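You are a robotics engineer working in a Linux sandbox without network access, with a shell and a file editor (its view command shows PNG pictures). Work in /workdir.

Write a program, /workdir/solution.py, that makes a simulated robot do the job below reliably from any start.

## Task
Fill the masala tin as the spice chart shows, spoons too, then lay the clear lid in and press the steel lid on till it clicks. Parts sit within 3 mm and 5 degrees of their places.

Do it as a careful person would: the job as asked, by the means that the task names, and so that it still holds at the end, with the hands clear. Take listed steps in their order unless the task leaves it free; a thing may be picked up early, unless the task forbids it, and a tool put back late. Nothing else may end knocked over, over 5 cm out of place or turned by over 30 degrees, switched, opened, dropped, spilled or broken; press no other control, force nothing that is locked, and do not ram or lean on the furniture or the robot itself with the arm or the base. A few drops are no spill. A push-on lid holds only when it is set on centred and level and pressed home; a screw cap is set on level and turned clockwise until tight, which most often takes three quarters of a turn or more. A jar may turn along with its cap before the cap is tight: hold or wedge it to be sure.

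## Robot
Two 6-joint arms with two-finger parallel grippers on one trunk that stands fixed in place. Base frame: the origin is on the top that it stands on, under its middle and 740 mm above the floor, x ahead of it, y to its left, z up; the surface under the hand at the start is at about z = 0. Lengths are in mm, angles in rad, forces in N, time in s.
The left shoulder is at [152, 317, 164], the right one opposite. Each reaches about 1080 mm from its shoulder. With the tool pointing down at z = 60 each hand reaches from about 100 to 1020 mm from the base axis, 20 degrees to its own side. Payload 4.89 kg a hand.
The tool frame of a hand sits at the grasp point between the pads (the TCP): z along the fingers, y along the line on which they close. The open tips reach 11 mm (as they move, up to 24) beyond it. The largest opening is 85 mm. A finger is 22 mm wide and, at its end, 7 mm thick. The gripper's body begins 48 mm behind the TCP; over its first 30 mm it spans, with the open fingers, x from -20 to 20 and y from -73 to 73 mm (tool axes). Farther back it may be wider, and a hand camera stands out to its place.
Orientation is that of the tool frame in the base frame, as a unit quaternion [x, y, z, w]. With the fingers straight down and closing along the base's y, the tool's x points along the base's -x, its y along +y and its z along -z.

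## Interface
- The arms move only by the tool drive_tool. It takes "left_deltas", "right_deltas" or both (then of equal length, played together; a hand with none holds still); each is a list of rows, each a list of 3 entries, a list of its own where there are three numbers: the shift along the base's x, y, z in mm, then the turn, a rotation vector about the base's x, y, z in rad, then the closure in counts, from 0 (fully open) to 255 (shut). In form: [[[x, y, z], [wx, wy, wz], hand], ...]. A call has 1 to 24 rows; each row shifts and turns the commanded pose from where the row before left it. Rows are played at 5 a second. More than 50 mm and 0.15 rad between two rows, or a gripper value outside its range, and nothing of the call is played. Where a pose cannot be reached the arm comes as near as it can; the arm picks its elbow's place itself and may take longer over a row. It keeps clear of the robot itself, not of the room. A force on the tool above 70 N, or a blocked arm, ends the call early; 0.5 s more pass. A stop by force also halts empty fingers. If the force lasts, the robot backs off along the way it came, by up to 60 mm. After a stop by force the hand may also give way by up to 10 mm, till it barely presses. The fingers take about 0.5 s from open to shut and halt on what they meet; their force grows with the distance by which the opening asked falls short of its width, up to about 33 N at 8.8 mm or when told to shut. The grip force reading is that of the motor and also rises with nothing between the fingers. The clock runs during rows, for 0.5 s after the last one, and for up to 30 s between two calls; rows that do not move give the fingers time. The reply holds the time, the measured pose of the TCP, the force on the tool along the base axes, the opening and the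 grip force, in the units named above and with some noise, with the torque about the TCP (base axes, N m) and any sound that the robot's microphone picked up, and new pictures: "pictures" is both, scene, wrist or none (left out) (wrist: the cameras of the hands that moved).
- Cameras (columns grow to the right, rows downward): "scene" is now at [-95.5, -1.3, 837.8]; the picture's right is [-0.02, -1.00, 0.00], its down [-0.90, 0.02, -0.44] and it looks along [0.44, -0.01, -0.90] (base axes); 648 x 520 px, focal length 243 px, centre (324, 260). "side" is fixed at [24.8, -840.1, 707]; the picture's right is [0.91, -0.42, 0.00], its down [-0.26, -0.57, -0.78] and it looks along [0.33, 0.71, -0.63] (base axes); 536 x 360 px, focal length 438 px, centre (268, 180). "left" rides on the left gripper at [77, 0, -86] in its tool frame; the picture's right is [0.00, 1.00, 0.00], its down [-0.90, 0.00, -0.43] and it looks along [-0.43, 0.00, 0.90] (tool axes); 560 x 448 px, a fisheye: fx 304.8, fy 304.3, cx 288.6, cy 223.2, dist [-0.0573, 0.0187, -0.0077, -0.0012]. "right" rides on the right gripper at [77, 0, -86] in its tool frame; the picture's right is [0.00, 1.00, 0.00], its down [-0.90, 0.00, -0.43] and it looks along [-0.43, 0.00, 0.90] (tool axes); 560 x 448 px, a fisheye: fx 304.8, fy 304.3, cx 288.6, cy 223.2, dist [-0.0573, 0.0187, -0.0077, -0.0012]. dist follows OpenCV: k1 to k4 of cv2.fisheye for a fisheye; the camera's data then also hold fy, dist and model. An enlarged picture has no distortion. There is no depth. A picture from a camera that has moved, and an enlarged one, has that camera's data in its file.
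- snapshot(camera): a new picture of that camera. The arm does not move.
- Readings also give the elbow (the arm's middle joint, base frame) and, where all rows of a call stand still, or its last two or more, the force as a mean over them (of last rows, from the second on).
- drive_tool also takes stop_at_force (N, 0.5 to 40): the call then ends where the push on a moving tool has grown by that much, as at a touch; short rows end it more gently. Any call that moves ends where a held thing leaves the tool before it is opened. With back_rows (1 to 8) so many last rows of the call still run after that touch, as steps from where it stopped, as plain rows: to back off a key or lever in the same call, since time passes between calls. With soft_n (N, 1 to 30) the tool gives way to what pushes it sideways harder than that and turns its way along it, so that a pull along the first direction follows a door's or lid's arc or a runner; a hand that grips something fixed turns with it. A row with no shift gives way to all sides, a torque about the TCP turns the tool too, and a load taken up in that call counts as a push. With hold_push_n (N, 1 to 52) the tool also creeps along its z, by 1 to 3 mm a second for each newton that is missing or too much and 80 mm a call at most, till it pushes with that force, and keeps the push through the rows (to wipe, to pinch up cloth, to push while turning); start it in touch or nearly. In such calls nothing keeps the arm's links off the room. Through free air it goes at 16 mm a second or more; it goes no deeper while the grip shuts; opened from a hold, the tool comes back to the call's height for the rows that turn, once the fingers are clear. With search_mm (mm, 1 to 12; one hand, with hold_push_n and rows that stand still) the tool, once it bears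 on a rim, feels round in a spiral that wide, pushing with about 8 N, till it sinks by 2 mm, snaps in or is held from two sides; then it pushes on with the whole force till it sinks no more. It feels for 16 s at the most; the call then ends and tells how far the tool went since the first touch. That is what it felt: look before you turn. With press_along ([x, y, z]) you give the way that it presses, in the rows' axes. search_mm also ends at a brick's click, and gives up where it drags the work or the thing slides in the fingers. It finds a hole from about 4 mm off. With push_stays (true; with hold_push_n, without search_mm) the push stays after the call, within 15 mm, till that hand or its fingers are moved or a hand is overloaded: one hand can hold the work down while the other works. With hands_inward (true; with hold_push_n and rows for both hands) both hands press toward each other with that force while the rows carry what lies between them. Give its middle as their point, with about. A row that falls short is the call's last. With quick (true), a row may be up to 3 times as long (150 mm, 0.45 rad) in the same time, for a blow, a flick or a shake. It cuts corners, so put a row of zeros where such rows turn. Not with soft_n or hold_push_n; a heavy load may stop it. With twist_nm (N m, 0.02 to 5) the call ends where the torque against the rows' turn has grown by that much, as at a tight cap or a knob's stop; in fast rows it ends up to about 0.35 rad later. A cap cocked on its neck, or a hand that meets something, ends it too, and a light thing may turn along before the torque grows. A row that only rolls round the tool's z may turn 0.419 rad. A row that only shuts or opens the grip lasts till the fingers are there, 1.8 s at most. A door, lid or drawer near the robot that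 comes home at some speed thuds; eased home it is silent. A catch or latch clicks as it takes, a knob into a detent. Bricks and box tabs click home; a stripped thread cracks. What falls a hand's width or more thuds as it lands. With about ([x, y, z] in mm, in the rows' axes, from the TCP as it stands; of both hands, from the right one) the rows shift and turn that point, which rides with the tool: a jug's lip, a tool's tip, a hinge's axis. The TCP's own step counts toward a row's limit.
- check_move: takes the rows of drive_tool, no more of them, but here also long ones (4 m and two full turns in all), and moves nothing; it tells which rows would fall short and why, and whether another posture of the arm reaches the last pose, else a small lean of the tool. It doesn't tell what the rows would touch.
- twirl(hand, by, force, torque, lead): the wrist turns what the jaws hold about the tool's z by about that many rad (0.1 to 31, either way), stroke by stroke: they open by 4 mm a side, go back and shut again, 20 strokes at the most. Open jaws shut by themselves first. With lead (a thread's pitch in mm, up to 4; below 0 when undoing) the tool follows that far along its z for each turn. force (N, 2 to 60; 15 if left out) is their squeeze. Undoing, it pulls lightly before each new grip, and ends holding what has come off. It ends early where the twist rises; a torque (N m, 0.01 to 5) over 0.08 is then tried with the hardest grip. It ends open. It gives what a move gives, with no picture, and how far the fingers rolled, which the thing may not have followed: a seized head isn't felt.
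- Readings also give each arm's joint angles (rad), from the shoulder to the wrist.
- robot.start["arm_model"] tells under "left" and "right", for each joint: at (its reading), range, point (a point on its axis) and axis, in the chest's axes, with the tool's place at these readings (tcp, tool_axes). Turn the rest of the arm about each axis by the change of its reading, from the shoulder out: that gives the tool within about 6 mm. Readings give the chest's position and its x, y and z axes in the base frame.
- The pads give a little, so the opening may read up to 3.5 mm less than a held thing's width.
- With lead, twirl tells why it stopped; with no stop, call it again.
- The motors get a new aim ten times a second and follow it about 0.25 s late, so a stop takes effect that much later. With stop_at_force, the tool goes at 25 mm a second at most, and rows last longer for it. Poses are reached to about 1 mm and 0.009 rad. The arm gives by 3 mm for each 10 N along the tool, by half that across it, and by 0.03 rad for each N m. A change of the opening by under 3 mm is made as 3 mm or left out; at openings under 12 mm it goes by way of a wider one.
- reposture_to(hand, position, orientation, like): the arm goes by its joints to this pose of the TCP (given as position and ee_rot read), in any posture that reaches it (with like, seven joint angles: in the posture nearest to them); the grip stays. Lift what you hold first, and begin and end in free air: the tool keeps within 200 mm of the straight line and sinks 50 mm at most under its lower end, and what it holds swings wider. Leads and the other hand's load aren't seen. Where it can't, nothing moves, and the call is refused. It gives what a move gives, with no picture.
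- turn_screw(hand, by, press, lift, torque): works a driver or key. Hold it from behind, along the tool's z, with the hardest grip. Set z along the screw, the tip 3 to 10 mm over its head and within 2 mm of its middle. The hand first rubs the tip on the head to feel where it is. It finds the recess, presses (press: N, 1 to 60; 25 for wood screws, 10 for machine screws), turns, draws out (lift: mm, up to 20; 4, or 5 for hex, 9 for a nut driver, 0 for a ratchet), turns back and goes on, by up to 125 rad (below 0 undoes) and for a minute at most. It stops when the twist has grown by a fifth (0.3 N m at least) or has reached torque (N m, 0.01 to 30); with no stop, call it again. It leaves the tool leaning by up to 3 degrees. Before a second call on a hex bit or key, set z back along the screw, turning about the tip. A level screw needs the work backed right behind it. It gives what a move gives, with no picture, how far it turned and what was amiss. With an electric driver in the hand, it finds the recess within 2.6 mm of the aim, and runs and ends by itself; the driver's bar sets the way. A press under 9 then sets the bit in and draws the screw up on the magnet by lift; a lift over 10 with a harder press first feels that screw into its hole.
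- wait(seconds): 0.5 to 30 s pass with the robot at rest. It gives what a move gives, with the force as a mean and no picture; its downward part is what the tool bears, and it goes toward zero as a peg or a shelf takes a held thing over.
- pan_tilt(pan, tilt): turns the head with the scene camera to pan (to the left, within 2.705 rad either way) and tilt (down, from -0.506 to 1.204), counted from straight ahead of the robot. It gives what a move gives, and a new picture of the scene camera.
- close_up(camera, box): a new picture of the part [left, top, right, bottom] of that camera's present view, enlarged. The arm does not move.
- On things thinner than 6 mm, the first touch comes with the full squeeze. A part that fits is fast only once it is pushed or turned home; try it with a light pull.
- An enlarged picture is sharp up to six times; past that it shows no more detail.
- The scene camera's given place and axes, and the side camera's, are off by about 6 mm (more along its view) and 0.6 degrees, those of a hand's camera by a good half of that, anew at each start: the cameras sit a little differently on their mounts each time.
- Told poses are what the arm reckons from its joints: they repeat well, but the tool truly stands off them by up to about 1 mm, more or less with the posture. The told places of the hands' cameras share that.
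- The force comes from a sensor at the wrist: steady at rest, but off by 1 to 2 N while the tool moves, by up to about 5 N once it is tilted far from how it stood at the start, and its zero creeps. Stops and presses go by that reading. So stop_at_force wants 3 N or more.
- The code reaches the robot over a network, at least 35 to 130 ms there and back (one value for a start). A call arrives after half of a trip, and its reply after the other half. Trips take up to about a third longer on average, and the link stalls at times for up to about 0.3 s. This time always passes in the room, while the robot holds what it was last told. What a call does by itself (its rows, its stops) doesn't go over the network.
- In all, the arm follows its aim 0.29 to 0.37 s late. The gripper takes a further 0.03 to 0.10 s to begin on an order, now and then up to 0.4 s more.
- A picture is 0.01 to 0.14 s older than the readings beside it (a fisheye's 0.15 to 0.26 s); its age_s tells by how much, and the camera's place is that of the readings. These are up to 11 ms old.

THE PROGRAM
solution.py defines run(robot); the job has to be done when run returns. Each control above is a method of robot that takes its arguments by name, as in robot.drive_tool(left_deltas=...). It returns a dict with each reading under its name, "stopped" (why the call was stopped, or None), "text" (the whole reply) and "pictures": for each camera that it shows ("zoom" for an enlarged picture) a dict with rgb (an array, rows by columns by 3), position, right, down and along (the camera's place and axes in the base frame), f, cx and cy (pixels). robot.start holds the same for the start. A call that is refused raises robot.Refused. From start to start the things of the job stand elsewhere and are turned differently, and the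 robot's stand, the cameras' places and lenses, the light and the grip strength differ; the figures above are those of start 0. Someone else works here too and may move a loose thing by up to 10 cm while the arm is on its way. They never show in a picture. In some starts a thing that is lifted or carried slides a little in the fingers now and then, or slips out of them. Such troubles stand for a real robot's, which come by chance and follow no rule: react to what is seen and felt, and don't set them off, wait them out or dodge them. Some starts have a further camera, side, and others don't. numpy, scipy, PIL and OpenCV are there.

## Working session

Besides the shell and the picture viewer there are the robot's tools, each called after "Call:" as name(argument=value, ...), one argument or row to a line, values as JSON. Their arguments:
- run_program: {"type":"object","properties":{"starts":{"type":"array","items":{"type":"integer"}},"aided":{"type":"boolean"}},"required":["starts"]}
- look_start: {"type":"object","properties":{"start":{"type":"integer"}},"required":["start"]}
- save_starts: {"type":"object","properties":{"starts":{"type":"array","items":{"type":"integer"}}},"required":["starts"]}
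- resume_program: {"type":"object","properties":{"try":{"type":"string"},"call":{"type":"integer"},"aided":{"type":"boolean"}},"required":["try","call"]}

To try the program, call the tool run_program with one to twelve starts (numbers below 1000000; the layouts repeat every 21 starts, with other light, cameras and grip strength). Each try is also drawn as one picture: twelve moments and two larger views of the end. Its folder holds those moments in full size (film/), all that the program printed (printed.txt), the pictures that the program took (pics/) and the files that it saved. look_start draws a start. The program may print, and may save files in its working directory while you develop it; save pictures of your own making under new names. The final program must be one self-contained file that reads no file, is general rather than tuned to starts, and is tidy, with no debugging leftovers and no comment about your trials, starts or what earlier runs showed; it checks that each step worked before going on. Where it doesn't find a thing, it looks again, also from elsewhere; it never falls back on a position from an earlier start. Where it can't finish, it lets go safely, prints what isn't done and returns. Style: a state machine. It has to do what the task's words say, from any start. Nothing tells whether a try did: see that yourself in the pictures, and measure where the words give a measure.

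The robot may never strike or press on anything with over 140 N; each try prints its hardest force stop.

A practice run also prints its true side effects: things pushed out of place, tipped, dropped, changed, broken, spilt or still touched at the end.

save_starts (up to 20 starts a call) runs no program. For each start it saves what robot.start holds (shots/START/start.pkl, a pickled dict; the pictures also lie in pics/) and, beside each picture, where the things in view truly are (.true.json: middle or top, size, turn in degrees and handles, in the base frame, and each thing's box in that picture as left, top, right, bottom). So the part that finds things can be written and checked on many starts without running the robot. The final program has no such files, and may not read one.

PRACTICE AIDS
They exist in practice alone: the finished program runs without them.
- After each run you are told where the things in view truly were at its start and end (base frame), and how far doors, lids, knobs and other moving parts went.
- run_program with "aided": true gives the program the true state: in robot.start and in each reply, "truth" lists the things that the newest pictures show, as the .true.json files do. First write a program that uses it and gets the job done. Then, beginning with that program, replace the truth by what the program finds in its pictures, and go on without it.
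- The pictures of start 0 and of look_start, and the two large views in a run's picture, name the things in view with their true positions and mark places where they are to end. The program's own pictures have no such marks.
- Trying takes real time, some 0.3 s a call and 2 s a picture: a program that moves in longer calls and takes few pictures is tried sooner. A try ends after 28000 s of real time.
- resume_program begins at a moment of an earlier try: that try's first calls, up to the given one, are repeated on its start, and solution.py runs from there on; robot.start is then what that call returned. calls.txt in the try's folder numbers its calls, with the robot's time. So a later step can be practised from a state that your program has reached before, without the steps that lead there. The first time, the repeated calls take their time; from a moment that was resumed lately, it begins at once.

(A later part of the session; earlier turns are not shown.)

```bash
cd /workdir && cat src/7_job.py
```

```text
# ---------------------------------------------------------------------------------- the job

LIDS = (CLEAR_LID, STEEL_LID)
SLOT_ORDER = (0, 3, 4, 2, 1, 5, 6)  # the leaflet's order; 0 is the middle, then clockwise from the far side


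class State(Enum):
    SURVEY = auto()
    READ_CHART = auto()
    SEARCH = auto()
    CALIBRATE = auto()
    CHOOSE = auto()
    APPROACH = auto()
    GRASP = auto()
    SET_ASIDE = auto()
    PUT = auto()
    INSPECT = auto()
    NUDGE = auto()
    PRESS = auto()
    RECOVER = auto()
    FINISH = auto()


@dataclass(eq=False)
class Step:
    """One part to be put in its place; slot is where that is on the chart."""
    kind: Kind
    spice: str = ""
    slot: int = 0
    thing: Thing = None
    tries: Counter = field(default_factory=Counter)
    failed: list = field(default_factory=list)

    def __str__(self):
        return f"{self.spice} {self.kind.name}".strip()


class Job:
    """The state machine. Each state is the method of its name, and returns the next state."""

    def __init__(self, robot):
        self.rig = Rig(robot)
        self.world = self.rig.world
        self.arm = self.world.arms[0]
        self.steps, self.step = [], None
        self.pattern_yaw = 0.0
        self.closed = False
        self.placing = self.pick = self.hold = None
        self.last_seen = self.tin_seen_by = None
        self.troubles = []

    def run(self):
        state = State.SURVEY
        for _ in range(600):
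            if state is State.FINISH:
                break
            try:
                state = getattr(self, state.name.lower())()
            except Trouble as trouble:
                print(f"{state.name.lower()}: {trouble}")
                self.troubles.append(trouble)
                state = State.RECOVER if len(self.troubles) < 25 else State.FINISH
        self.finish()

    # What is where

    @property
    def tin(self):
        return self.world.all(TIN)[0]

    @property
    def calibrated(self):
        return all(arm.camera_error is not None for arm in self.world.arms)

    def contents(self):
        held = self.hold and self.hold.thing
        return [thing for thing in self.world.things if thing.kind is not TIN and thing is not held
                and thing.place[2] > 0 and apart(thing.place, self.tin.place) < TIN.radius]

    def missing(self):
        kinds = COUNTS if self.calibrated else [TIN]
        return [kind for kind in kinds if len(self.world.all(kind)) < COUNTS[kind]]

    def places(self, step):
        """Where a step's part belongs in the tin and, for a spoon, also the middle of its cup."""
        place = self.tin.place + (RING_RADIUS if step.slot else 0) * heading(self.pattern_yaw - (step.slot - 1) * np.pi / 3)
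        if step.kind is not SPOON:
            return [place + SEATS[TIN, step.kind] * UP]
        cups = [cup.place for cup in self.world.all(CUP) if apart(cup.place, place) < 10]
        return [middle + SPICE_TOP * UP for middle in [place + TIN_FLOOR * UP, *cups]]

    def target(self, step):
        """Where to leave a step's part; a spoon goes a hair toward its bowl, for the fingers' sake."""
        yaw = self.pattern_yaw - np.pi / 2
        return Thing(step.kind, np.mean(self.places(step), 0) - 0.6 * (step.kind is SPOON) * heading(yaw), yaw, step.spice)

    def is_placed(self, step):
        """Whether a step's part is in its place; the margins widen once it has been corrected a few times."""
        if step.thing is None or step.thing.place[2] != self.target(step).place[2]:
            return False
        patience = min(step.tries["nudge"] + max(step.tries["put"] - 1, 0), 3) / 3
        margin = {CUP: 1.6 + 1.1 * patience, SPOON: 2.6 + 0.4 * patience}.get(step.kind, 4.5)
        askew = step.kind is SPOON and abs(wrap(step.thing.yaw - self.target(step).yaw)) > np.radians(3.5 + 1.5 * patience)
        return not askew and all(apart(step.thing.place, place) < margin for place in self.places(step))

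    def use(self, arm):
        """Makes this the working arm, with the other one out of its way."""
        if arm is not self.arm:
            self.arm.park()
            self.arm = arm

    def look_at(self, aim, distance, arms=None, turn=None):
        """Brings a hand over a point and returns its view; turn asks for a turn of the wrist."""
        yaws, pitches = np.array(list(product(around(24), np.radians([0, 20, -20, 35, -35, 50])))).T
        sight = np.linspace([77, 0, -60], [0, 0, distance], 12)[:-3]
        options = []
        for arm in arms or self.world.arms:
            poses = arm.unwound(backed_off(np.column_stack([np.tile(aim, (len(yaws), 1)), yaws, pitches]), distance))
            room, own = self.world.margins(arm, poses, WIDE_OPEN)
            own = np.minimum(own, self.world.margins(arm, poses, WIDE_OPEN, sight)[1] + 10)
            twist = Skeleton(arm.hand, poses).pan - poses[:, 3]
            costs = 400 * np.abs(pitches) + (0.2 * effort(poses, arm.pose) if turn is None else 90 * np.abs(twist - turn))
            options += [(cost + 60 * (arm is not self.arm), arm, pose)
                        for cost, pose, fits in zip(costs, poses, (room > 12) & (own > 0)) if fits]
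        for _, arm, pose in sorted(options, key=lambda option: option[0])[:4]:
            self.use(arm)
            path = arm.route(pose)
            if path:
                arm.follow(path)
                if arm.opening < WIDE_OPEN - 5:
                    arm.set_opening(WIDE_OPEN)
                return arm.look()
        return None

    def scene(self, pan=0.0, tilt=1.15):
        return self.rig.view(self.rig.call("pan_tilt", pan=pan, tilt=tilt)["pictures"]["scene"])

    def close_up(self, scene, points):
        """The scene camera's enlarged view of these points."""
        pixels = np.clip(scene.project(points), 0, scene.free.shape[::-1])
        box = [*pixels.min(0).tolist(), *pixels.max(0).tolist()]
        return self.rig.view(self.rig.call("close_up", camera="scene", box=box)["pictures"]["zoom"])

    def note_table(self, view, kinds=COUNTS):
        handled = [step.kind for step in self.steps if step.tries["approach"]]
        for thing in take_stock(view, self.world, kinds, handled):
            self.forget(thing)

    def note_tin(self, view):
        """Measures the tin and what shows in it; returns those of them that were not found."""
        tin, contents = self.tin, sorted(self.contents(), key=lambda thing: -thing.place[2])
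        lids = [thing for thing in contents if thing.kind in LIDS]
        landmark = lids[0] if lids and lids[0].kind is STEEL_LID else tin
        found = locate(view, self.world, landmark, [tin, *contents])
        if found is None:
            return [landmark]
        shift = (found.place - tin.place) * [1, 1, 0]
        for thing in (tin, *contents):
            thing.place = thing.place + shift
        landmark.place, unseen = found.place, []
        for thing in [] if self.hold else lids[:1] or contents:
            found = measure(view, thing)
            if found is None:
                unseen.append(thing)
            else:
                thing.place, thing.yaw = found.place, found.yaw
        return unseen

    def forget(self, thing):
        """Strikes a part that is not where it was from the world, together with what lay in it."""
        self.last_seen = thing.place
        lost = [other for other in self.world.things if other is thing or (thing.kind, other.kind) in SEATS
                and other.place[2] > thing.place[2] and apart(other.place, thing.place) < thing.kind.radius]
        self.world.things = [other for other in self.world.things if other not in lost]
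        for step in self.steps:
            if step.thing in lost:
                step.thing = None

    # The states

    def survey(self):
        """Finds the table and its walls, and clears the arms away from the view."""
        self.world.table = find_table([self.scene()])
        for arm in self.world.arms:
            arm.set_opening(WIDE_OPEN)
            arm.choose_rest()
        self.world.table = find_table([self.scene(0.5), self.scene()])
        self.pattern_yaw = self.world.table.yaw
        return State.READ_CHART

    def read_chart(self):
        """Finds the two boards and turns the chart into the list of steps."""
        for pan in (self.world.table.yaw, self.world.table.yaw - 0.4, self.world.table.yaw + 0.4):
            scene = self.scene(pan, 0.9)
            self.world.boards = find_boards(scene, self.world.table)
            if not self.world.boards:
                continue
            self.world.table.reach_under(self.world.boards)
            chart = self.world.boards[0]
            reading = read_chart(self.close_up(scene, chart.corners(30)), chart)
            if reading:
                spices, with_spoon = reading
                self.steps = ([Step(CUP, spices[slot], slot) for slot in SLOT_ORDER]
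                              + [Step(SPOON, spices[slot], slot) for slot in with_spoon]
                              + [Step(CLEAR_LID), Step(STEEL_LID)])
                return State.SEARCH
        raise Trouble("the spice chart could not be read")

    def search(self):
        """Looks over the table until every part is accounted for; before the calibration, only for the tin."""
        for pan in (0, 0.4, -0.4):
            if TIN in self.missing() and not self.calibrated:
                self.note_table(self.scene(pan), [TIN])
        cells = grid([-120, -760], [680, 800], 20)
        wanted = (self.world.table.inset(cells) > 20) & (length(cells) > 80)
        wanted &= np.min([apart(cells, shoulder) for shoulder in SHOULDERS.values()], 0) > 115
        focus, spread = (np.array([280, 0]), 500) if self.last_seen is None else (self.last_seen, 120)
        for distance in (200, 140, 260):
            unseen = wanted.copy()
            for _ in range(14):
                if not self.missing():
                    return State.CHOOSE if self.calibrated else State.CALIBRATE
                unseen &= self.world.room(cells + 2 * UP) > 10
                if not unseen.any():
                    break
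                need = ndimage.gaussian_filter(unseen * np.exp(-apart(cells, focus) / spread), 3) * unseen
                aim = cells[np.unravel_index(np.argmax(need), need.shape)]
                unseen[apart(cells, aim) < 50] = False
                view = self.look_at(aim, distance)
                if view is not None:
                    self.note_table(view, COUNTS if self.calibrated else [TIN])
                    seen = view.sample(cells)[1] & view.sample(cells + 40 * UP)[1] & (view.grain(cells) < 1.1)
                    unseen[ndimage.binary_erosion(seen, border_value=1)] = False
        print("Not found:", ", ".join(kind.name for kind in self.missing()))
        return State.FINISH

    def calibrate(self):
        """Learns how a hand's camera sits on its mount, from views of the tin's rim from all sides."""
        arm = min(self.world.arms, key=lambda arm: (arm.camera_error is not None, arm is not self.arm))
        sightings = []
        for turn, distance in ((2.2, 150), (1.1, 60), (0, 170), (-1.1, 60), (-2.2, 110)):
            view = self.look_at(self.tin.place + TIN.height * UP, distance, [arm], turn)
            found = view and measure(view, self.tin, 35, least_score=0.45)
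            if found:
                self.tin.place = found.place * [1, 1, 0]
                sightings.append((view, arm.axes, found))
        error, disagreement = fit_camera(sightings) if len(sightings) > 2 else (None, np.inf)
        if disagreement > 0.6 + 0.1 * len(self.troubles):
            self.forget(self.tin)
            raise Trouble("the tin did not stay in its place for the calibration")
        arm.camera_error = error
        views = [view.corrected(axes, error) for view, axes, _ in sightings]
        self.world.boards = [fit_board(views, board) for board in self.world.boards]
        self.note_tin(views[-1])
        for view in views:
            self.note_table(view)
        return State.CHOOSE if self.calibrated else State.CALIBRATE

    def choose(self):
        """Takes the first step that is not done."""
        if self.missing():
            return State.SEARCH
        name_cups(self.world)
        self.bind_parts()
        covered = max([0] + [index for index, step in enumerate(self.steps)
                             if step.kind in LIDS and step.thing in self.contents()])
        open_steps = [step for step in self.steps[covered:] if not self.is_placed(step)]
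        if not open_steps:
            return State.PRESS
        self.step = step = open_steps[0]
        if step.tries["put"] > 7 or step.tries["nudge"] > 7 or step.tries["approach"] > 24:
            return State.FINISH
        if step.kind is CUP and step.thing in self.contents() and apart(step.thing.place, self.target(step).place) < 15:
            return State.NUDGE
        return State.APPROACH

    def bind_parts(self):
        for step in self.steps:
            if step.kind is CUP:
                step.thing = next(cup for cup in self.world.all(CUP) if cup.spice == step.spice)
            elif step.thing is None:
                spare = [thing for thing in self.world.all(step.kind) if all(thing is not each.thing for each in self.steps)]
                step.thing = min(spare, key=lambda thing: apart(thing.place, self.target(step).place))

    def approach(self):
        """Brings the open hand just over the part, and checks that the part is where it was."""
        step, thing = self.step, self.step.thing
        step.tries["approach"] += 1
        self.placing = Placing(self.world, thing, self.target(step))
        direct = list(self.placing.picks(thing))
        easy = [pick for pick in direct if pick.roomy and not pick.count_like(step.failed)]
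        self.pick, path = (self.reachable(easy) or self.reachable(direct + list(shifting_picks(self.world, thing)))
                           or (None, None))
        if self.pick is None:
            raise Trouble(f"the {thing} is out of reach")
        if self.pick.direct and (self.tin_seen_by is None or thing.kind in LIDS and self.tin_seen_by is not self.arm):
            return State.INSPECT
        arm, grip = self.arm, self.pick.grip
        arm.set_opening(self.pick.opening)
        arm.follow(path)
        for _ in range(3):
            before, view = replace(thing), arm.look()
            if thing in self.contents():
                self.note_tin(view)
            found = locate(view, self.world, thing)
            if found is None:
                self.forget(thing)
                return State.SEARCH
            thing.place, thing.yaw = found.place, found.yaw
            self.note_table(view)
            if self.missing():
                return State.SEARCH
            turn = wrap(thing.yaw - before.yaw) if grip is BY_HANDLE else 0.0
            if apart(thing.place, before.place) > 12 or abs(turn) > 0.3:
                return State.CHOOSE
            self.pick.pose = grip.poses(arm, thing, self.pick.pose[4], self.pick.pose[3:4] + turn)[0]
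            if apart(thing.place, before.place) < 3 and abs(turn) < 0.1:
                name_cups(self.world)
                return State.GRASP if thing.kind is not CUP or thing.spice == self.step.spice else State.CHOOSE
            arm.move(grip.hover(self.pick.pose))
        return State.CHOOSE

    def reachable(self, picks):
        """The best pick that its arm has a way to, with that way."""
        for pick in varied([replace(pick, score=pick.score - 20 * pick.count_like(self.step.failed)) for pick in picks], 6):
            self.use(pick.arm)
            path = pick.arm.route(pick.grip.hover(pick.pose), then=[pick.pose, shifted(pick.pose, 14 * UP)],
                                  opening=pick.opening)
            if path:
                return pick, path
        return None

    def grasp(self):
        """Lowers the fingers round the part, shuts them if it is between them, and lifts it a little."""
        arm, pick, thing = self.arm, self.pick, self.pick.thing
        hover = pick.grip.hover(pick.pose)
        if arm.move(hover, pick.pose, step=5, stop_at_force=6) and effort(arm.pose, pick.pose) > 3:
            self.step.failed.append(pick)
            arm.move(hover)
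            raise Trouble(f"the fingers met something on the way to the {thing}")
        found = measure(arm.look(), thing)
        if found is None or apart(found.place, thing.place) > 2.5:
            arm.move(hover)
            return State.APPROACH
        arm.trim(pick.pose)
        arm.set_opening(pick.grip.shut)
        if not pick.grip.holds(arm):
            self.step.failed.append(pick)
            arm.set_opening(pick.opening)
            arm.move(hover)
            raise Trouble(f"the fingers did not close on the {thing}")
        self.hold = Hold.at(arm, thing, pick.grip, arm.pose)
        arm.move(shifted(arm.pose, 14 * UP), step=7)
        return State.PUT if pick.direct else State.SET_ASIDE

    def check_hold(self, view):
        """Measures how the part lies in the hand; tells whether that is still much as it was taken."""
        hold, pose = self.hold, self.arm.pose
        if not hold.grip.holds(self.arm):
            raise Trouble(f"the {hold.thing} has slipped out")
        found = measure_held(view, hold.carried(pose))
        if found is None:
            return self.step.tries["put"] > 3
        taken = Hold.at(self.arm, hold.thing, hold.grip, self.pick.pose)
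        self.hold = replace(Hold.at(self.arm, found, hold.grip, pose), thing=hold.thing)
        return length(self.hold.offset - taken.offset) < 4

    def carry(self, goal, then):
        """Takes the held part to a pose, if it can without passing over other loose parts."""
        hold = self.hold
        loose = [thing for thing in self.world.loose() if thing not in (hold.thing, self.tin)]

        def beside_loose_parts(poses):
            places = poses[:, :3] + turned(hold.offset, poses[:, 3])
            return np.min([apart(places, thing.place) - thing.kind.radius for thing in loose], 0) - hold.thing.kind.radius + 14

        options = dict(load=hold.load(), skip=[hold.thing], then=then)
        path = loose and self.arm.route(goal, also=beside_loose_parts, **options) or self.arm.route(goal, **options)
        if path:
            self.arm.follow(path, step=22)
        return bool(path)

    def lower(self, pose, beyond=4):
        """Lowers the held part until it bears on something; returns how far short of the pose that was."""
        self.arm.lift(pose[2] - beyond - self.arm.position[2], 4, stop_at_force=4)
        return self.arm.position[2] - pose[2]

    def let_go(self, opening):
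        thing, found = self.hold.thing, self.hold.carried(self.arm.pose)
        self.arm.set_opening(opening)
        thing.place, thing.yaw = np.r_[found.place[:2], self.world.support(thing.kind, found.place)], found.yaw
        self.hold = None

    def set_aside(self):
        """Puts the held part on a free spot, to be taken again with a better grip."""
        hold = self.hold
        for _, pose in zip(range(5), spots_aside(self.world, hold, self.placing)):
            if self.carry(shifted(pose, 14 * UP), [pose, hold.grip.hover(pose)]):
                self.lower(pose, beyond=14)
                self.let_go(hold.grip.opening)
                self.arm.move(hold.grip.hover(self.arm.pose))
                return State.APPROACH
        raise Trouble(f"there is no free spot for the {hold.thing}")

    def put_poses(self, yaws=None):
        """The poses that leave the held part in its place, best first."""
        hold, target = self.hold, self.target(self.step)
        if hold.thing.kind is SPOON:
            yaws = np.array([target.yaw - hold.turn])
        poses = hold.poses(target.place, around(240) if yaws is None else yaws)
        scores = rate_puts(self.world, self.arm, poses, hold.thing, hold.grip, target, -2.5)
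        scores -= 0.4 * np.abs(poses[:, 3] - self.arm.pose[3])
        return [poses[index] for index in np.argsort(-scores) if np.isfinite(scores[index])]

    def tin_has_stayed(self, above):
        """Looks past a held lid that is about to hide the tin."""
        for side in (1, -1):
            if self.carry(shifted(above, 60 * side * heading(above[3] + np.pi / 2)), [above]):
                found = measure(self.arm.look().without([self.hold.carried(self.arm.pose)]), self.tin)
                return found is not None and apart(found.place, self.tin.place) < 4
        return True

    def put(self):
        """Carries the part over its place, lines it up by sight, and sets it down."""
        arm, step = self.arm, self.step
        step.tries["put"] += 1
        poses = self.check_hold(arm.look()) and self.put_poses()
        if not poses:
            return State.SET_ASIDE
        if step.kind in LIDS and not self.tin_has_stayed(over_tin(poses[0], self.target(step))):
            self.tin_seen_by = None
            return State.SET_ASIDE
        for pose in poses[:60:15]:
            if self.carry(over_tin(pose, self.target(step)), [pose]):
                break
        else:
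            return State.SET_ASIDE
        for _ in range(4):
            view = arm.look()
            if step.kind not in LIDS and self.tin in self.note_tin(view):
                self.tin_seen_by = None
                return State.SET_ASIDE
            poses = self.check_hold(view) and self.put_poses(pose[3] + np.radians(np.arange(-8, 9)))
            if not poses:
                return State.SET_ASIDE
            pose, above = poses[0], over_tin(poses[0], self.target(step))
            lined_up = apart(above, arm.pose) < 5
            arm.move(above)
            if lined_up:
                self.rig.heard_click = False
                if self.lower(pose) < (7.5 if step.kind is STEEL_LID else 2.5):
                    arm.trim(pose)
                    self.let_go(self.hold.grip.width + RELEASE)
                    arm.lift(20, 8)
                    return State.INSPECT
                arm.move(above, step=15)
        self.tin_seen_by = None
        return State.SET_ASIDE

    def inspect(self):
        """Looks at the tin from above and measures everything in it."""
        arm = self.arm
        if arm.pose[2] < TIN.height + 50:
            arm.lift(TIN.height + 55 - arm.pose[2], 25)
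        for turn in (None, 1.2, -1.2):
            view = self.look_at(self.tin.place + TIN.height * UP, 75, [arm], turn)
            unseen = self.note_tin(view) if view is not None else [self.tin]
            if not unseen:
                self.tin_seen_by = arm
                return State.CHOOSE
        for thing in unseen:
            self.forget(thing)
        return State.SEARCH

    def nudge(self):
        """Slides a cup in the tin to its place by spreading the fingertips inside it."""
        step, cup, target = self.step, self.step.thing, self.target(self.step)
        step.tries["nudge"] += 1
        spread = 2 * (np.sqrt(CUP.rings[0][0] ** 2 - FINGER_HALF_WIDTH ** 2) - 7) + 0.8
        height = (CUP.height - 4 + tip_reach(spread)) * UP
        for arm, turn in product(sorted(self.world.arms, key=lambda arm: arm is not self.arm), (0.5, -0.5)):
            yaw = bearing(target.place - cup.place) + turn * np.pi
            start, end = arm.unwound(np.array([[*(thing.place + height), yaw, 0] for thing in (cup, target)]))
            above = shifted(start, 45 * UP)
            if self.world.margins(arm, np.array([above, start, end]), spread)[1].min() < 0:
                continue
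            self.use(arm)
            path = arm.route(above, then=[start, end])
            if path:
                arm.follow(path)
                arm.set_opening(20)
                if not arm.move(start, step=5, stop_at_force=5):
                    arm.move(end, step=3)
                    arm.set_opening(spread)
                    arm.set_opening(24)
                return State.INSPECT
        raise Trouble(f"the {cup} is out of reach")

    def press(self):
        """Presses on the steel lid's knob with the shut fingers until the lid clicks home."""
        self.step = step = self.steps[-1]
        step.tries["press"] += 1
        if step.tries["press"] > 4:
            return State.FINISH
        arm = self.arm
        knob = arm.unwound(np.array([[*(step.thing.place + (STEEL_LID.height + tip_reach(0)) * UP), arm.pose[3], 0]]))[0]
        above = shifted(knob, 25 * UP)
        arm.set_opening(0)
        arm.travel(above)
        arm.move(shifted(knob, -8 * UP), step=3, stop_at_force=4)
        arm.drive(arm.still(20), hold_push_n=50)
        self.closed = self.rig.heard_click
        arm.take_aim(arm.pose)
        arm.move(above)
        return State.FINISH if self.closed else State.INSPECT

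    def recover(self):
        """Gets the hand into a known state after something went wrong."""
        arm, hold = self.arm, self.hold
        if not self.steps:
            return State.SURVEY if len(self.troubles) < 3 else State.FINISH
        if hold and hold.grip.holds(arm):
            return State.SET_ASIDE
        if hold:
            hold.thing.place = hold.carried(arm.pose).place
            self.forget(hold.thing)
            self.hold = None
        if arm.pose[2] < 110:
            arm.move(backed_off(arm.pose, (110 - arm.pose[2]) / np.cos(arm.pose[4])), step=15)
        thing = self.step and self.step.thing
        if not self.calibrated or self.missing():
            return State.SEARCH
        if thing in self.world.loose():
            self.forget(thing)
            return State.SEARCH
        return State.INSPECT

    def finish(self):
        """Leaves the hands empty and clear, and tells what is not done."""
        try:
            if self.hold:
                self.lower(shifted(self.arm.pose, -self.hold.carried(self.arm.pose).place[2] * UP))
                self.let_go(self.hold.grip.width + 2 * RELEASE)
                self.arm.move(backed_off(self.arm.pose, 50), step=15)
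            self.arm.park()
        except Trouble as trouble:
            print(f"The hand could not be cleared: {trouble}")
        if self.closed:
            print("The tin is filled and closed.")
        elif self.steps and not self.missing():
            left = [f"place the {step}" for step in self.steps if not self.is_placed(step)]
            print("Not done:", ", ".join(left + ["press the steel lid on"]))
        else:
            print("Not done: the tin is not filled and closed.")


def run(robot):
    Job(robot).run()
```

```bash
cd /workdir && cat dev/log.py dev/build.sh dev/ed.py dev/sv.py dev/resume.py dev/load.py; ls -la runs/029_start*/ v
```

```text
# ---- development logging
import pickle,time
np.set_printoptions(suppress=True,precision=1,linewidth=200)
_logfile=open('log.txt','w');_print=print
def print(*a):_print(*a,file=_logfile,flush=True)
LOG=dict(views=[],dumps=[],job=None,state='',n=0,truth={})
_call=Rig.call
def _logged_call(self,control,**a):
    r=_call(self,control,**a);LOG['n']+=1
    if isinstance(r,dict):
        if r.get('truth') and r.get('pictures'):LOG['now']=r['truth']
        if control=='drive_tool' and ('hold_push_n' in a or any(w in r['text'] for w in('click','thud','sound','heard'))):print('   TEXT',[l for l in r['text'].split('\n') if not l.startswith(('left_','right_','chest','head','time'))][:6])
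    return r
Rig.call=_logged_call
_view=Rig.view
def _logged_view(self,picture,arm=None):
    v=_view(self,picture,arm);v.truth=LOG.get('now',[]);j=LOG['job']
    v.index=len(LOG['views'])
    LOG['views'].append(dict(pic={k:(cv2.imencode('.png',x)[1] if k=='rgb' else x) for k,x in picture.items()},truth=v.truth,hand=arm and arm.hand,state=LOG['state'],call=LOG['n'],
        readings={k:x for k,x in self.readings.items() if k.endswith(('position','ee_rot','grip_width'))},err=arm and arm.camera_error,
        step=str(j.step),held=j.hold and (str(j.hold.thing),j.hold.carried(j.arm.pose).place,j.hold.carried(j.arm.pose).yaw),
        things=[(t.kind.name,t.spice,t.place.copy(),t.yaw) for t in self.world.things],table=self.world.table and (self.world.table.yaw,self.world.table.low,self.world.table.high)))
    return v
Rig.view=_logged_view
def _dump(j):
    w=j.world
    return pickle.dumps(dict(call=LOG['n'],step=str(j.step),table=(w.table.yaw,w.table.low,w.table.high),boards=[(b.width,b.foot,b.yaw) for b in w.boards],things=[(t.kind.name,t.place,t.yaw,t.spice,t.colours) for t in w.things],
      steps=[(s.kind.name,s.spice,s.slot,w.things.index(s.thing) if s.thing else None,dict(s.tries)) for s in j.steps],pattern=j.pattern_yaw,arm=j.arm.hand,arms=[(a.closure,a.camera_error,a.rest,a.at_rest) for a in w.arms]))
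def _restore(j,d):
    K={k.name:k for k in COUNTS};w=j.world;w.table=Table(*d['table']);w.boards=[Board(*b) for b in d['boards']];w.things=[Thing(K[t[0]],*t[1:]) for t in d['things']]
    j.steps=[Step(K[k],s,n,None if i is None else w.things[i],Counter(t)) for k,s,n,i,t in d['steps']];j.pattern_yaw=d['pattern']
    for a,x in zip(w.arms,d['arms']):
        a.closure,a.camera_error,a.rest,a.at_rest=x
        if a.hand==d['arm']:j.arm=a
    Job.survey=lambda self:State.CHOOSE;LOG['n']=d['call']
def _wrap_state(name):
    f=getattr(Job,name)
    def g(self):
        if name=='choose':LOG['dumps'].append(_dump(self))
        LOG['state']=name;t0=time.process_time();n0=LOG['n']
        try:return f(self)
        finally:
            if name!='choose':
                x=''
                if name=='approach' and self.pick:x=f'{self.pick.arm.hand} {self.pick.pose*[1,1,1,57.3,57.3]} w{self.pick.grip.width} a{self.pick.grip.ahead} o{self.pick.opening} direct {self.pick.direct} s{self.pick.score:.0f}'
                if name=='inspect' and self.world.all(TIN):x=' '.join(f'{s.spice[:4]}{s.kind.name[:2]}:{apart(s.thing.place,self.target(s).place):.1f}'+('/%.1fdeg'%np.degrees(wrap(s.thing.yaw-self.target(s).yaw)) if s.kind is SPOON else '') for s in self.steps if s.thing and s.thing.place[2]>0)
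                if name in('search','calibrate'):x=' '.join(f'{t.kind.name[:3]}{t.place[:2].round()}' for t in self.world.things)
                if name=='grasp':x='w %.1f'%self.arm.opening
                print(f"[{n0}] t{self.rig.readings['time_s']:.0f} cpu{time.process_time()-t0:.1f} {name} {self.step} {x}")
    setattr(Job,name,g)
for _s in State:_wrap_state(_s.name.lower())
_lower=Job.lower
def _l(self,pose,**k):
    e=self.arm.position[:2]-pose[:2];r=_lower(self,pose,**k);print('   lower short %.1f'%r,'above',e,'xy err',self.arm.position[:2]-pose[:2],'F',self.arm.reading('force'));return r
Job.lower=_l
_ch=Job.check_hold
def _c(self,view):
    o=self.hold.offset;r=_ch(self,view)
    if not r or length(self.hold.offset-o)>1.5:print('   hold',r,self.hold.offset-o,'w',self.arm.opening)
    return r
Job.check_hold=_c
_holds=Grip.holds
def _h(self,arm):
    r=_holds(self,arm)
    if not r:print('   no hold',arm.opening,arm.reading('gripper_force'))
    return r
Grip.holds=_h
_fc=fit_camera
def fit_camera(s):
    r=_fc(s);print('   camera',len(s),r[0]*[1,1,1,1e3,1e3,1e3],'spread %.2f'%r[1]);return r
_fg=Job.forget
def _f(self,t):print('   forget',t,t.place);_fg(self,t)
Job.forget=_f
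_lc=locate
def locate(view,world,thing,carried=()):
    r=_lc(view,world,thing,carried)
    if r is None or apart(r.place,thing.place)>3:print('   locate',thing,thing.place,'->',r and r.place,'view',getattr(view,'index',None))
    return r
_mh=measure_held
def measure_held(view,thing):
    r=_mh(view,thing)
    if r is None:print('   held unseen, view',view.index)
    return r
_tr=Arm.trim
def _t(self,pose):
    a=self.position[:2]-pose[:2];_tr(self,pose)
    if np.abs(a).max()>.65:print('   trim',a,'->',self.position[:2]-pose[:2])
Arm.trim=_t
def run(robot):
    job=LOG['job']=Job(robot)
    if 'RESUME' in globals():_restore(job,pickle.loads(RESUME))
    try:job.run()
    finally:
        pickle.dump(LOG['dumps'],open('dumps.pkl','wb'));pickle.dump(LOG['views'],open('views.pkl','wb'));_print('closed',job.closed,'troubles',[str(t)[:70] for t in job.troubles][:5],'tries',{str(s):dict(s.tries) for s in job.steps if sum(s.tries.values())>2+(s.kind is STEEL_LID)})
#!/bin/bash
# build.sh truth | log | final
cd /workdir
case $1 in
 truth) cat src/*.py dev/aid.py dev/truthy.py dev/log.py > solution.py;;
 log) cat src/*.py dev/log.py $2 > solution.py;;
 final) cat src/*.py > solution.py;;
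esac
python3 -m py_compile solution.py && wc -l solution.py
def sub(f,a,b):
    f='/workdir/'+f;s=open(f).read();assert s.count(a)==1,(f,a[:60],s.count(a));open(f,'w').write(s.replace(a,b))
def between(f,a,b,new):
    f='/workdir/'+f;s=open(f).read();assert s.count(a)==1,(f,a,s.count(a));i=s.index(a);k=s.index(b,i+len(a)) if b else len(s);open(f,'w').write(s[:i]+new+s[k:])
G,W,V,S,A,P,J='src/1_geometry.py','src/2_world.py','src/3_view.py','src/4a_vision.py','src/5_arm.py','src/6_grasp.py','src/7_job.py'
C='src/4b_chart.py'
"""sv.py RUN:idx ... : shows views with the robot mask dimmed and the known things' contours"""
from calib import *
K={k.name:k for k in COUNTS}
def rview(d):
    v=cview(d,{d['hand']:d['err']});v.known=[Thing(K[t[0]],t[2],t[3],t[1]) for t in d['things']];return v
def rworld(d,run):
    w=World();w.table=Table(*d['table']);w.things=[Thing(K[t[0]],t[2].copy(),t[3],t[1]) for t in d['things']]
    w.boards=[Board(*b) for b in pickle.loads(pickle.load(open(f'/workdir/runs/{run}/dumps.pkl','rb'))[0])['boards']];return w
if __name__=='__main__':
    ims=[];C={}
    for a in sys.argv[1:]:
        if ':' in a:r,a=a.split(':')
        if r not in C:C[r]=load_views(r)
        d=C[r][int(a)];v=rview(d);im=v.picture['rgb'][...,::-1].copy();im[v.free==0]=im[v.free==0]*.6+(40,0,0)
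        for t in v.known:
            for p in v.project(t.contour()[0][::3]):
                if np.abs(p).max()<2000:cv2.circle(im,tuple(np.round(p).astype(int)),0,(255,0,255))
        im=cv2.resize(im,(560,448));cv2.putText(im,f"{r[4:]} {a} {d['state']}",(5,18),0,0.6,(0,0,255),2);ims.append(im)
    while len(ims)%3 and len(ims)>3:ims.append(ims[0]*0)
    cv2.imwrite('/workdir/v/show.png',np.vstack([np.hstack(ims[k:k+3]) for k in range(0,len(ims),3)]))
"""resume.py RUN [CALL]: lists the resumable moments, or appends that moment's state to solution.py"""
import pickle,sys
D=pickle.load(open(f'/workdir/runs/{sys.argv[1]}/dumps.pkl','rb'))
if len(sys.argv)<3:print([(pickle.loads(d)['call'],pickle.loads(d)['step']) for d in D])
else:open('/workdir/solution.py','a').write('\nRESUME=%r\n'%[d for d in D if pickle.loads(d)['call']==int(sys.argv[2])][-1])
"""exec all src parts into this namespace"""
import glob,pickle,json,sys,os
sys.path.insert(0,'/workdir/dev')
for _f in sorted(glob.glob('/workdir/src/*.py')):
    exec(compile(open(_f).read(),_f,'exec'))
from things import things as true_things
from tile import tile
def shot(s): return pickle.load(open(f'/workdir/shots/{s}/start.pkl','rb'))
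def pose_from(reply,h):
    A=Rotation.from_quat(reply[h+'_ee_rot']).as_matrix()
    return np.r_[reply[h+'_position'],np.arctan2(-A[0,1],A[1,1]),np.arctan2(A[2,0],-A[2,2])]
def caps_from(reply):
    return MAST+[c for h in SIDES for c in Skeleton(h,pose_from(reply,h)).capsules(reply[h+'_grip_width'])]
exec(open('/workdir/dev/aid.py').read())
def load_views(run):
    out=[]
    for d in pickle.load(open(f'/workdir/runs/{run}/views.pkl','rb')):
        d['run']=run;d['i']=len(out);out.append(d)
    return out
def make_view(d):
    pic=dict(d['pic']);pic['rgb']=cv2.imdecode(pic['rgb'],1)
    v=View(pic,caps_from(d['readings']));v.d=d;w=World();world_from_truth(w,d['truth']);v.true=w.things;return v
def polar(view,c,r0,r1,step=.25,n=180):
    r=np.arange(r0,r1,step);P=c+r[:,None,None]*heading(around(n))[None]
    col,seen=view.sample(P);return np.clip(np.exp(col)-8,0,255).astype(np.uint8)[...,::-1].copy(),seen
runs/029_start1/:
total 31012
drwxr-xr-x  2 agent agent     4096 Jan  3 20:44 .
drwxr-xr-x 51 agent agent     4096 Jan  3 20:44 ..
-rw-r--r--  1 agent agent     8650 Jan  1  1970 calls.txt
-rw-r--r--  1 agent agent   109978 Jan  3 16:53 dumps.pkl
-rw-r--r--  1 agent agent  1281176 Jan  1  1970 film.png
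-rw-r--r--  1 agent agent     6426 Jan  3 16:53 log.txt
-rw-r--r--  1 agent agent      203 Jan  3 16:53 printed.txt
-rw-r--r--  1 agent agent    90389 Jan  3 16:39 solution.py
-rw-r--r--  1 agent agent 30233827 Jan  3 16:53 views.pkl

runs/029_start16/:
total 1668
drwxr-xr-x  2 agent agent    4096 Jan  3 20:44 .
drwxr-xr-x 51 agent agent    4096 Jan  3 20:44 ..
-rw-r--r--  1 agent agent   17133 Jan  1  1970 calls.txt
-rw-r--r--  1 agent agent  321049 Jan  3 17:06 dumps.pkl
-rw-r--r--  1 agent agent 1239412 Jan  1  1970 film.png
-rw-r--r--  1 agent agent   15243 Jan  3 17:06 log.txt
-rw-r--r--  1 agent agent     756 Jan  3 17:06 printed.txt
-rw-r--r--  1 agent agent   90389 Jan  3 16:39 solution.py

runs/029_start4/:
total 1452
drwxr-xr-x  2 agent agent    4096 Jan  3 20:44 .
drwxr-xr-x 51 agent agent    4096 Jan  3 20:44 ..
-rw-r--r--  1 agent agent    9304 Jan  1  1970 calls.txt
-rw-r--r--  1 agent agent   49367 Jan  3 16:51 dumps.pkl
-rw-r--r--  1 agent agent 1310081 Jan  1  1970 film.png
-rw-r--r--  1 agent agent    3118 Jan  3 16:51 log.txt
-rw-r--r--  1 agent agent     187 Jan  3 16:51 printed.txt
-rw-r--r--  1 agent agent   90389 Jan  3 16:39 solution.py

runs/029_start9/:
total 28852
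drwxr-xr-x  2 agent agent     4096 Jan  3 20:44 .
drwxr-xr-x 51 agent agent     4096 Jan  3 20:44 ..
-rw-r--r--  1 agent agent     9439 Jan  1  1970 calls.txt
-rw-r--r--  1 agent agent   235053 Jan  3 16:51 dumps.pkl
-rw-r--r--  1 agent agent  1255379 Jan  1  1970 film.png
-rw-r--r--  1 agent agent    12634 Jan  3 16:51 log.txt
-rw-r--r--  1 agent agent      105 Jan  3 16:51 printed.txt
-rw-r--r--  1 agent agent    90389 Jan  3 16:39 solution.py
-rw-r--r--  1 agent agent 27911137 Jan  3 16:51 views.pkl

v:
total 8852
drwxr-xr-x  2 agent agent    4096 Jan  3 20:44 .
drwxr-xr-x 10 agent agent    4096 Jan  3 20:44 ..
-rw-r--r--  1 agent agent   29029 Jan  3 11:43 lay.txt
-rw-r--r--  1 agent agent 1732789 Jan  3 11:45 leaf.png
-rw-r--r--  1 agent agent 2590026 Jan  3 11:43 m0.png
-rw-r--r--  1 agent agent 1946021 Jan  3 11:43 m1.png
-rw-r--r--  1 agent agent 1886180 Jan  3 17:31 show.png
-rw-r--r--  1 agent agent  854150 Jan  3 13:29 t.png
```

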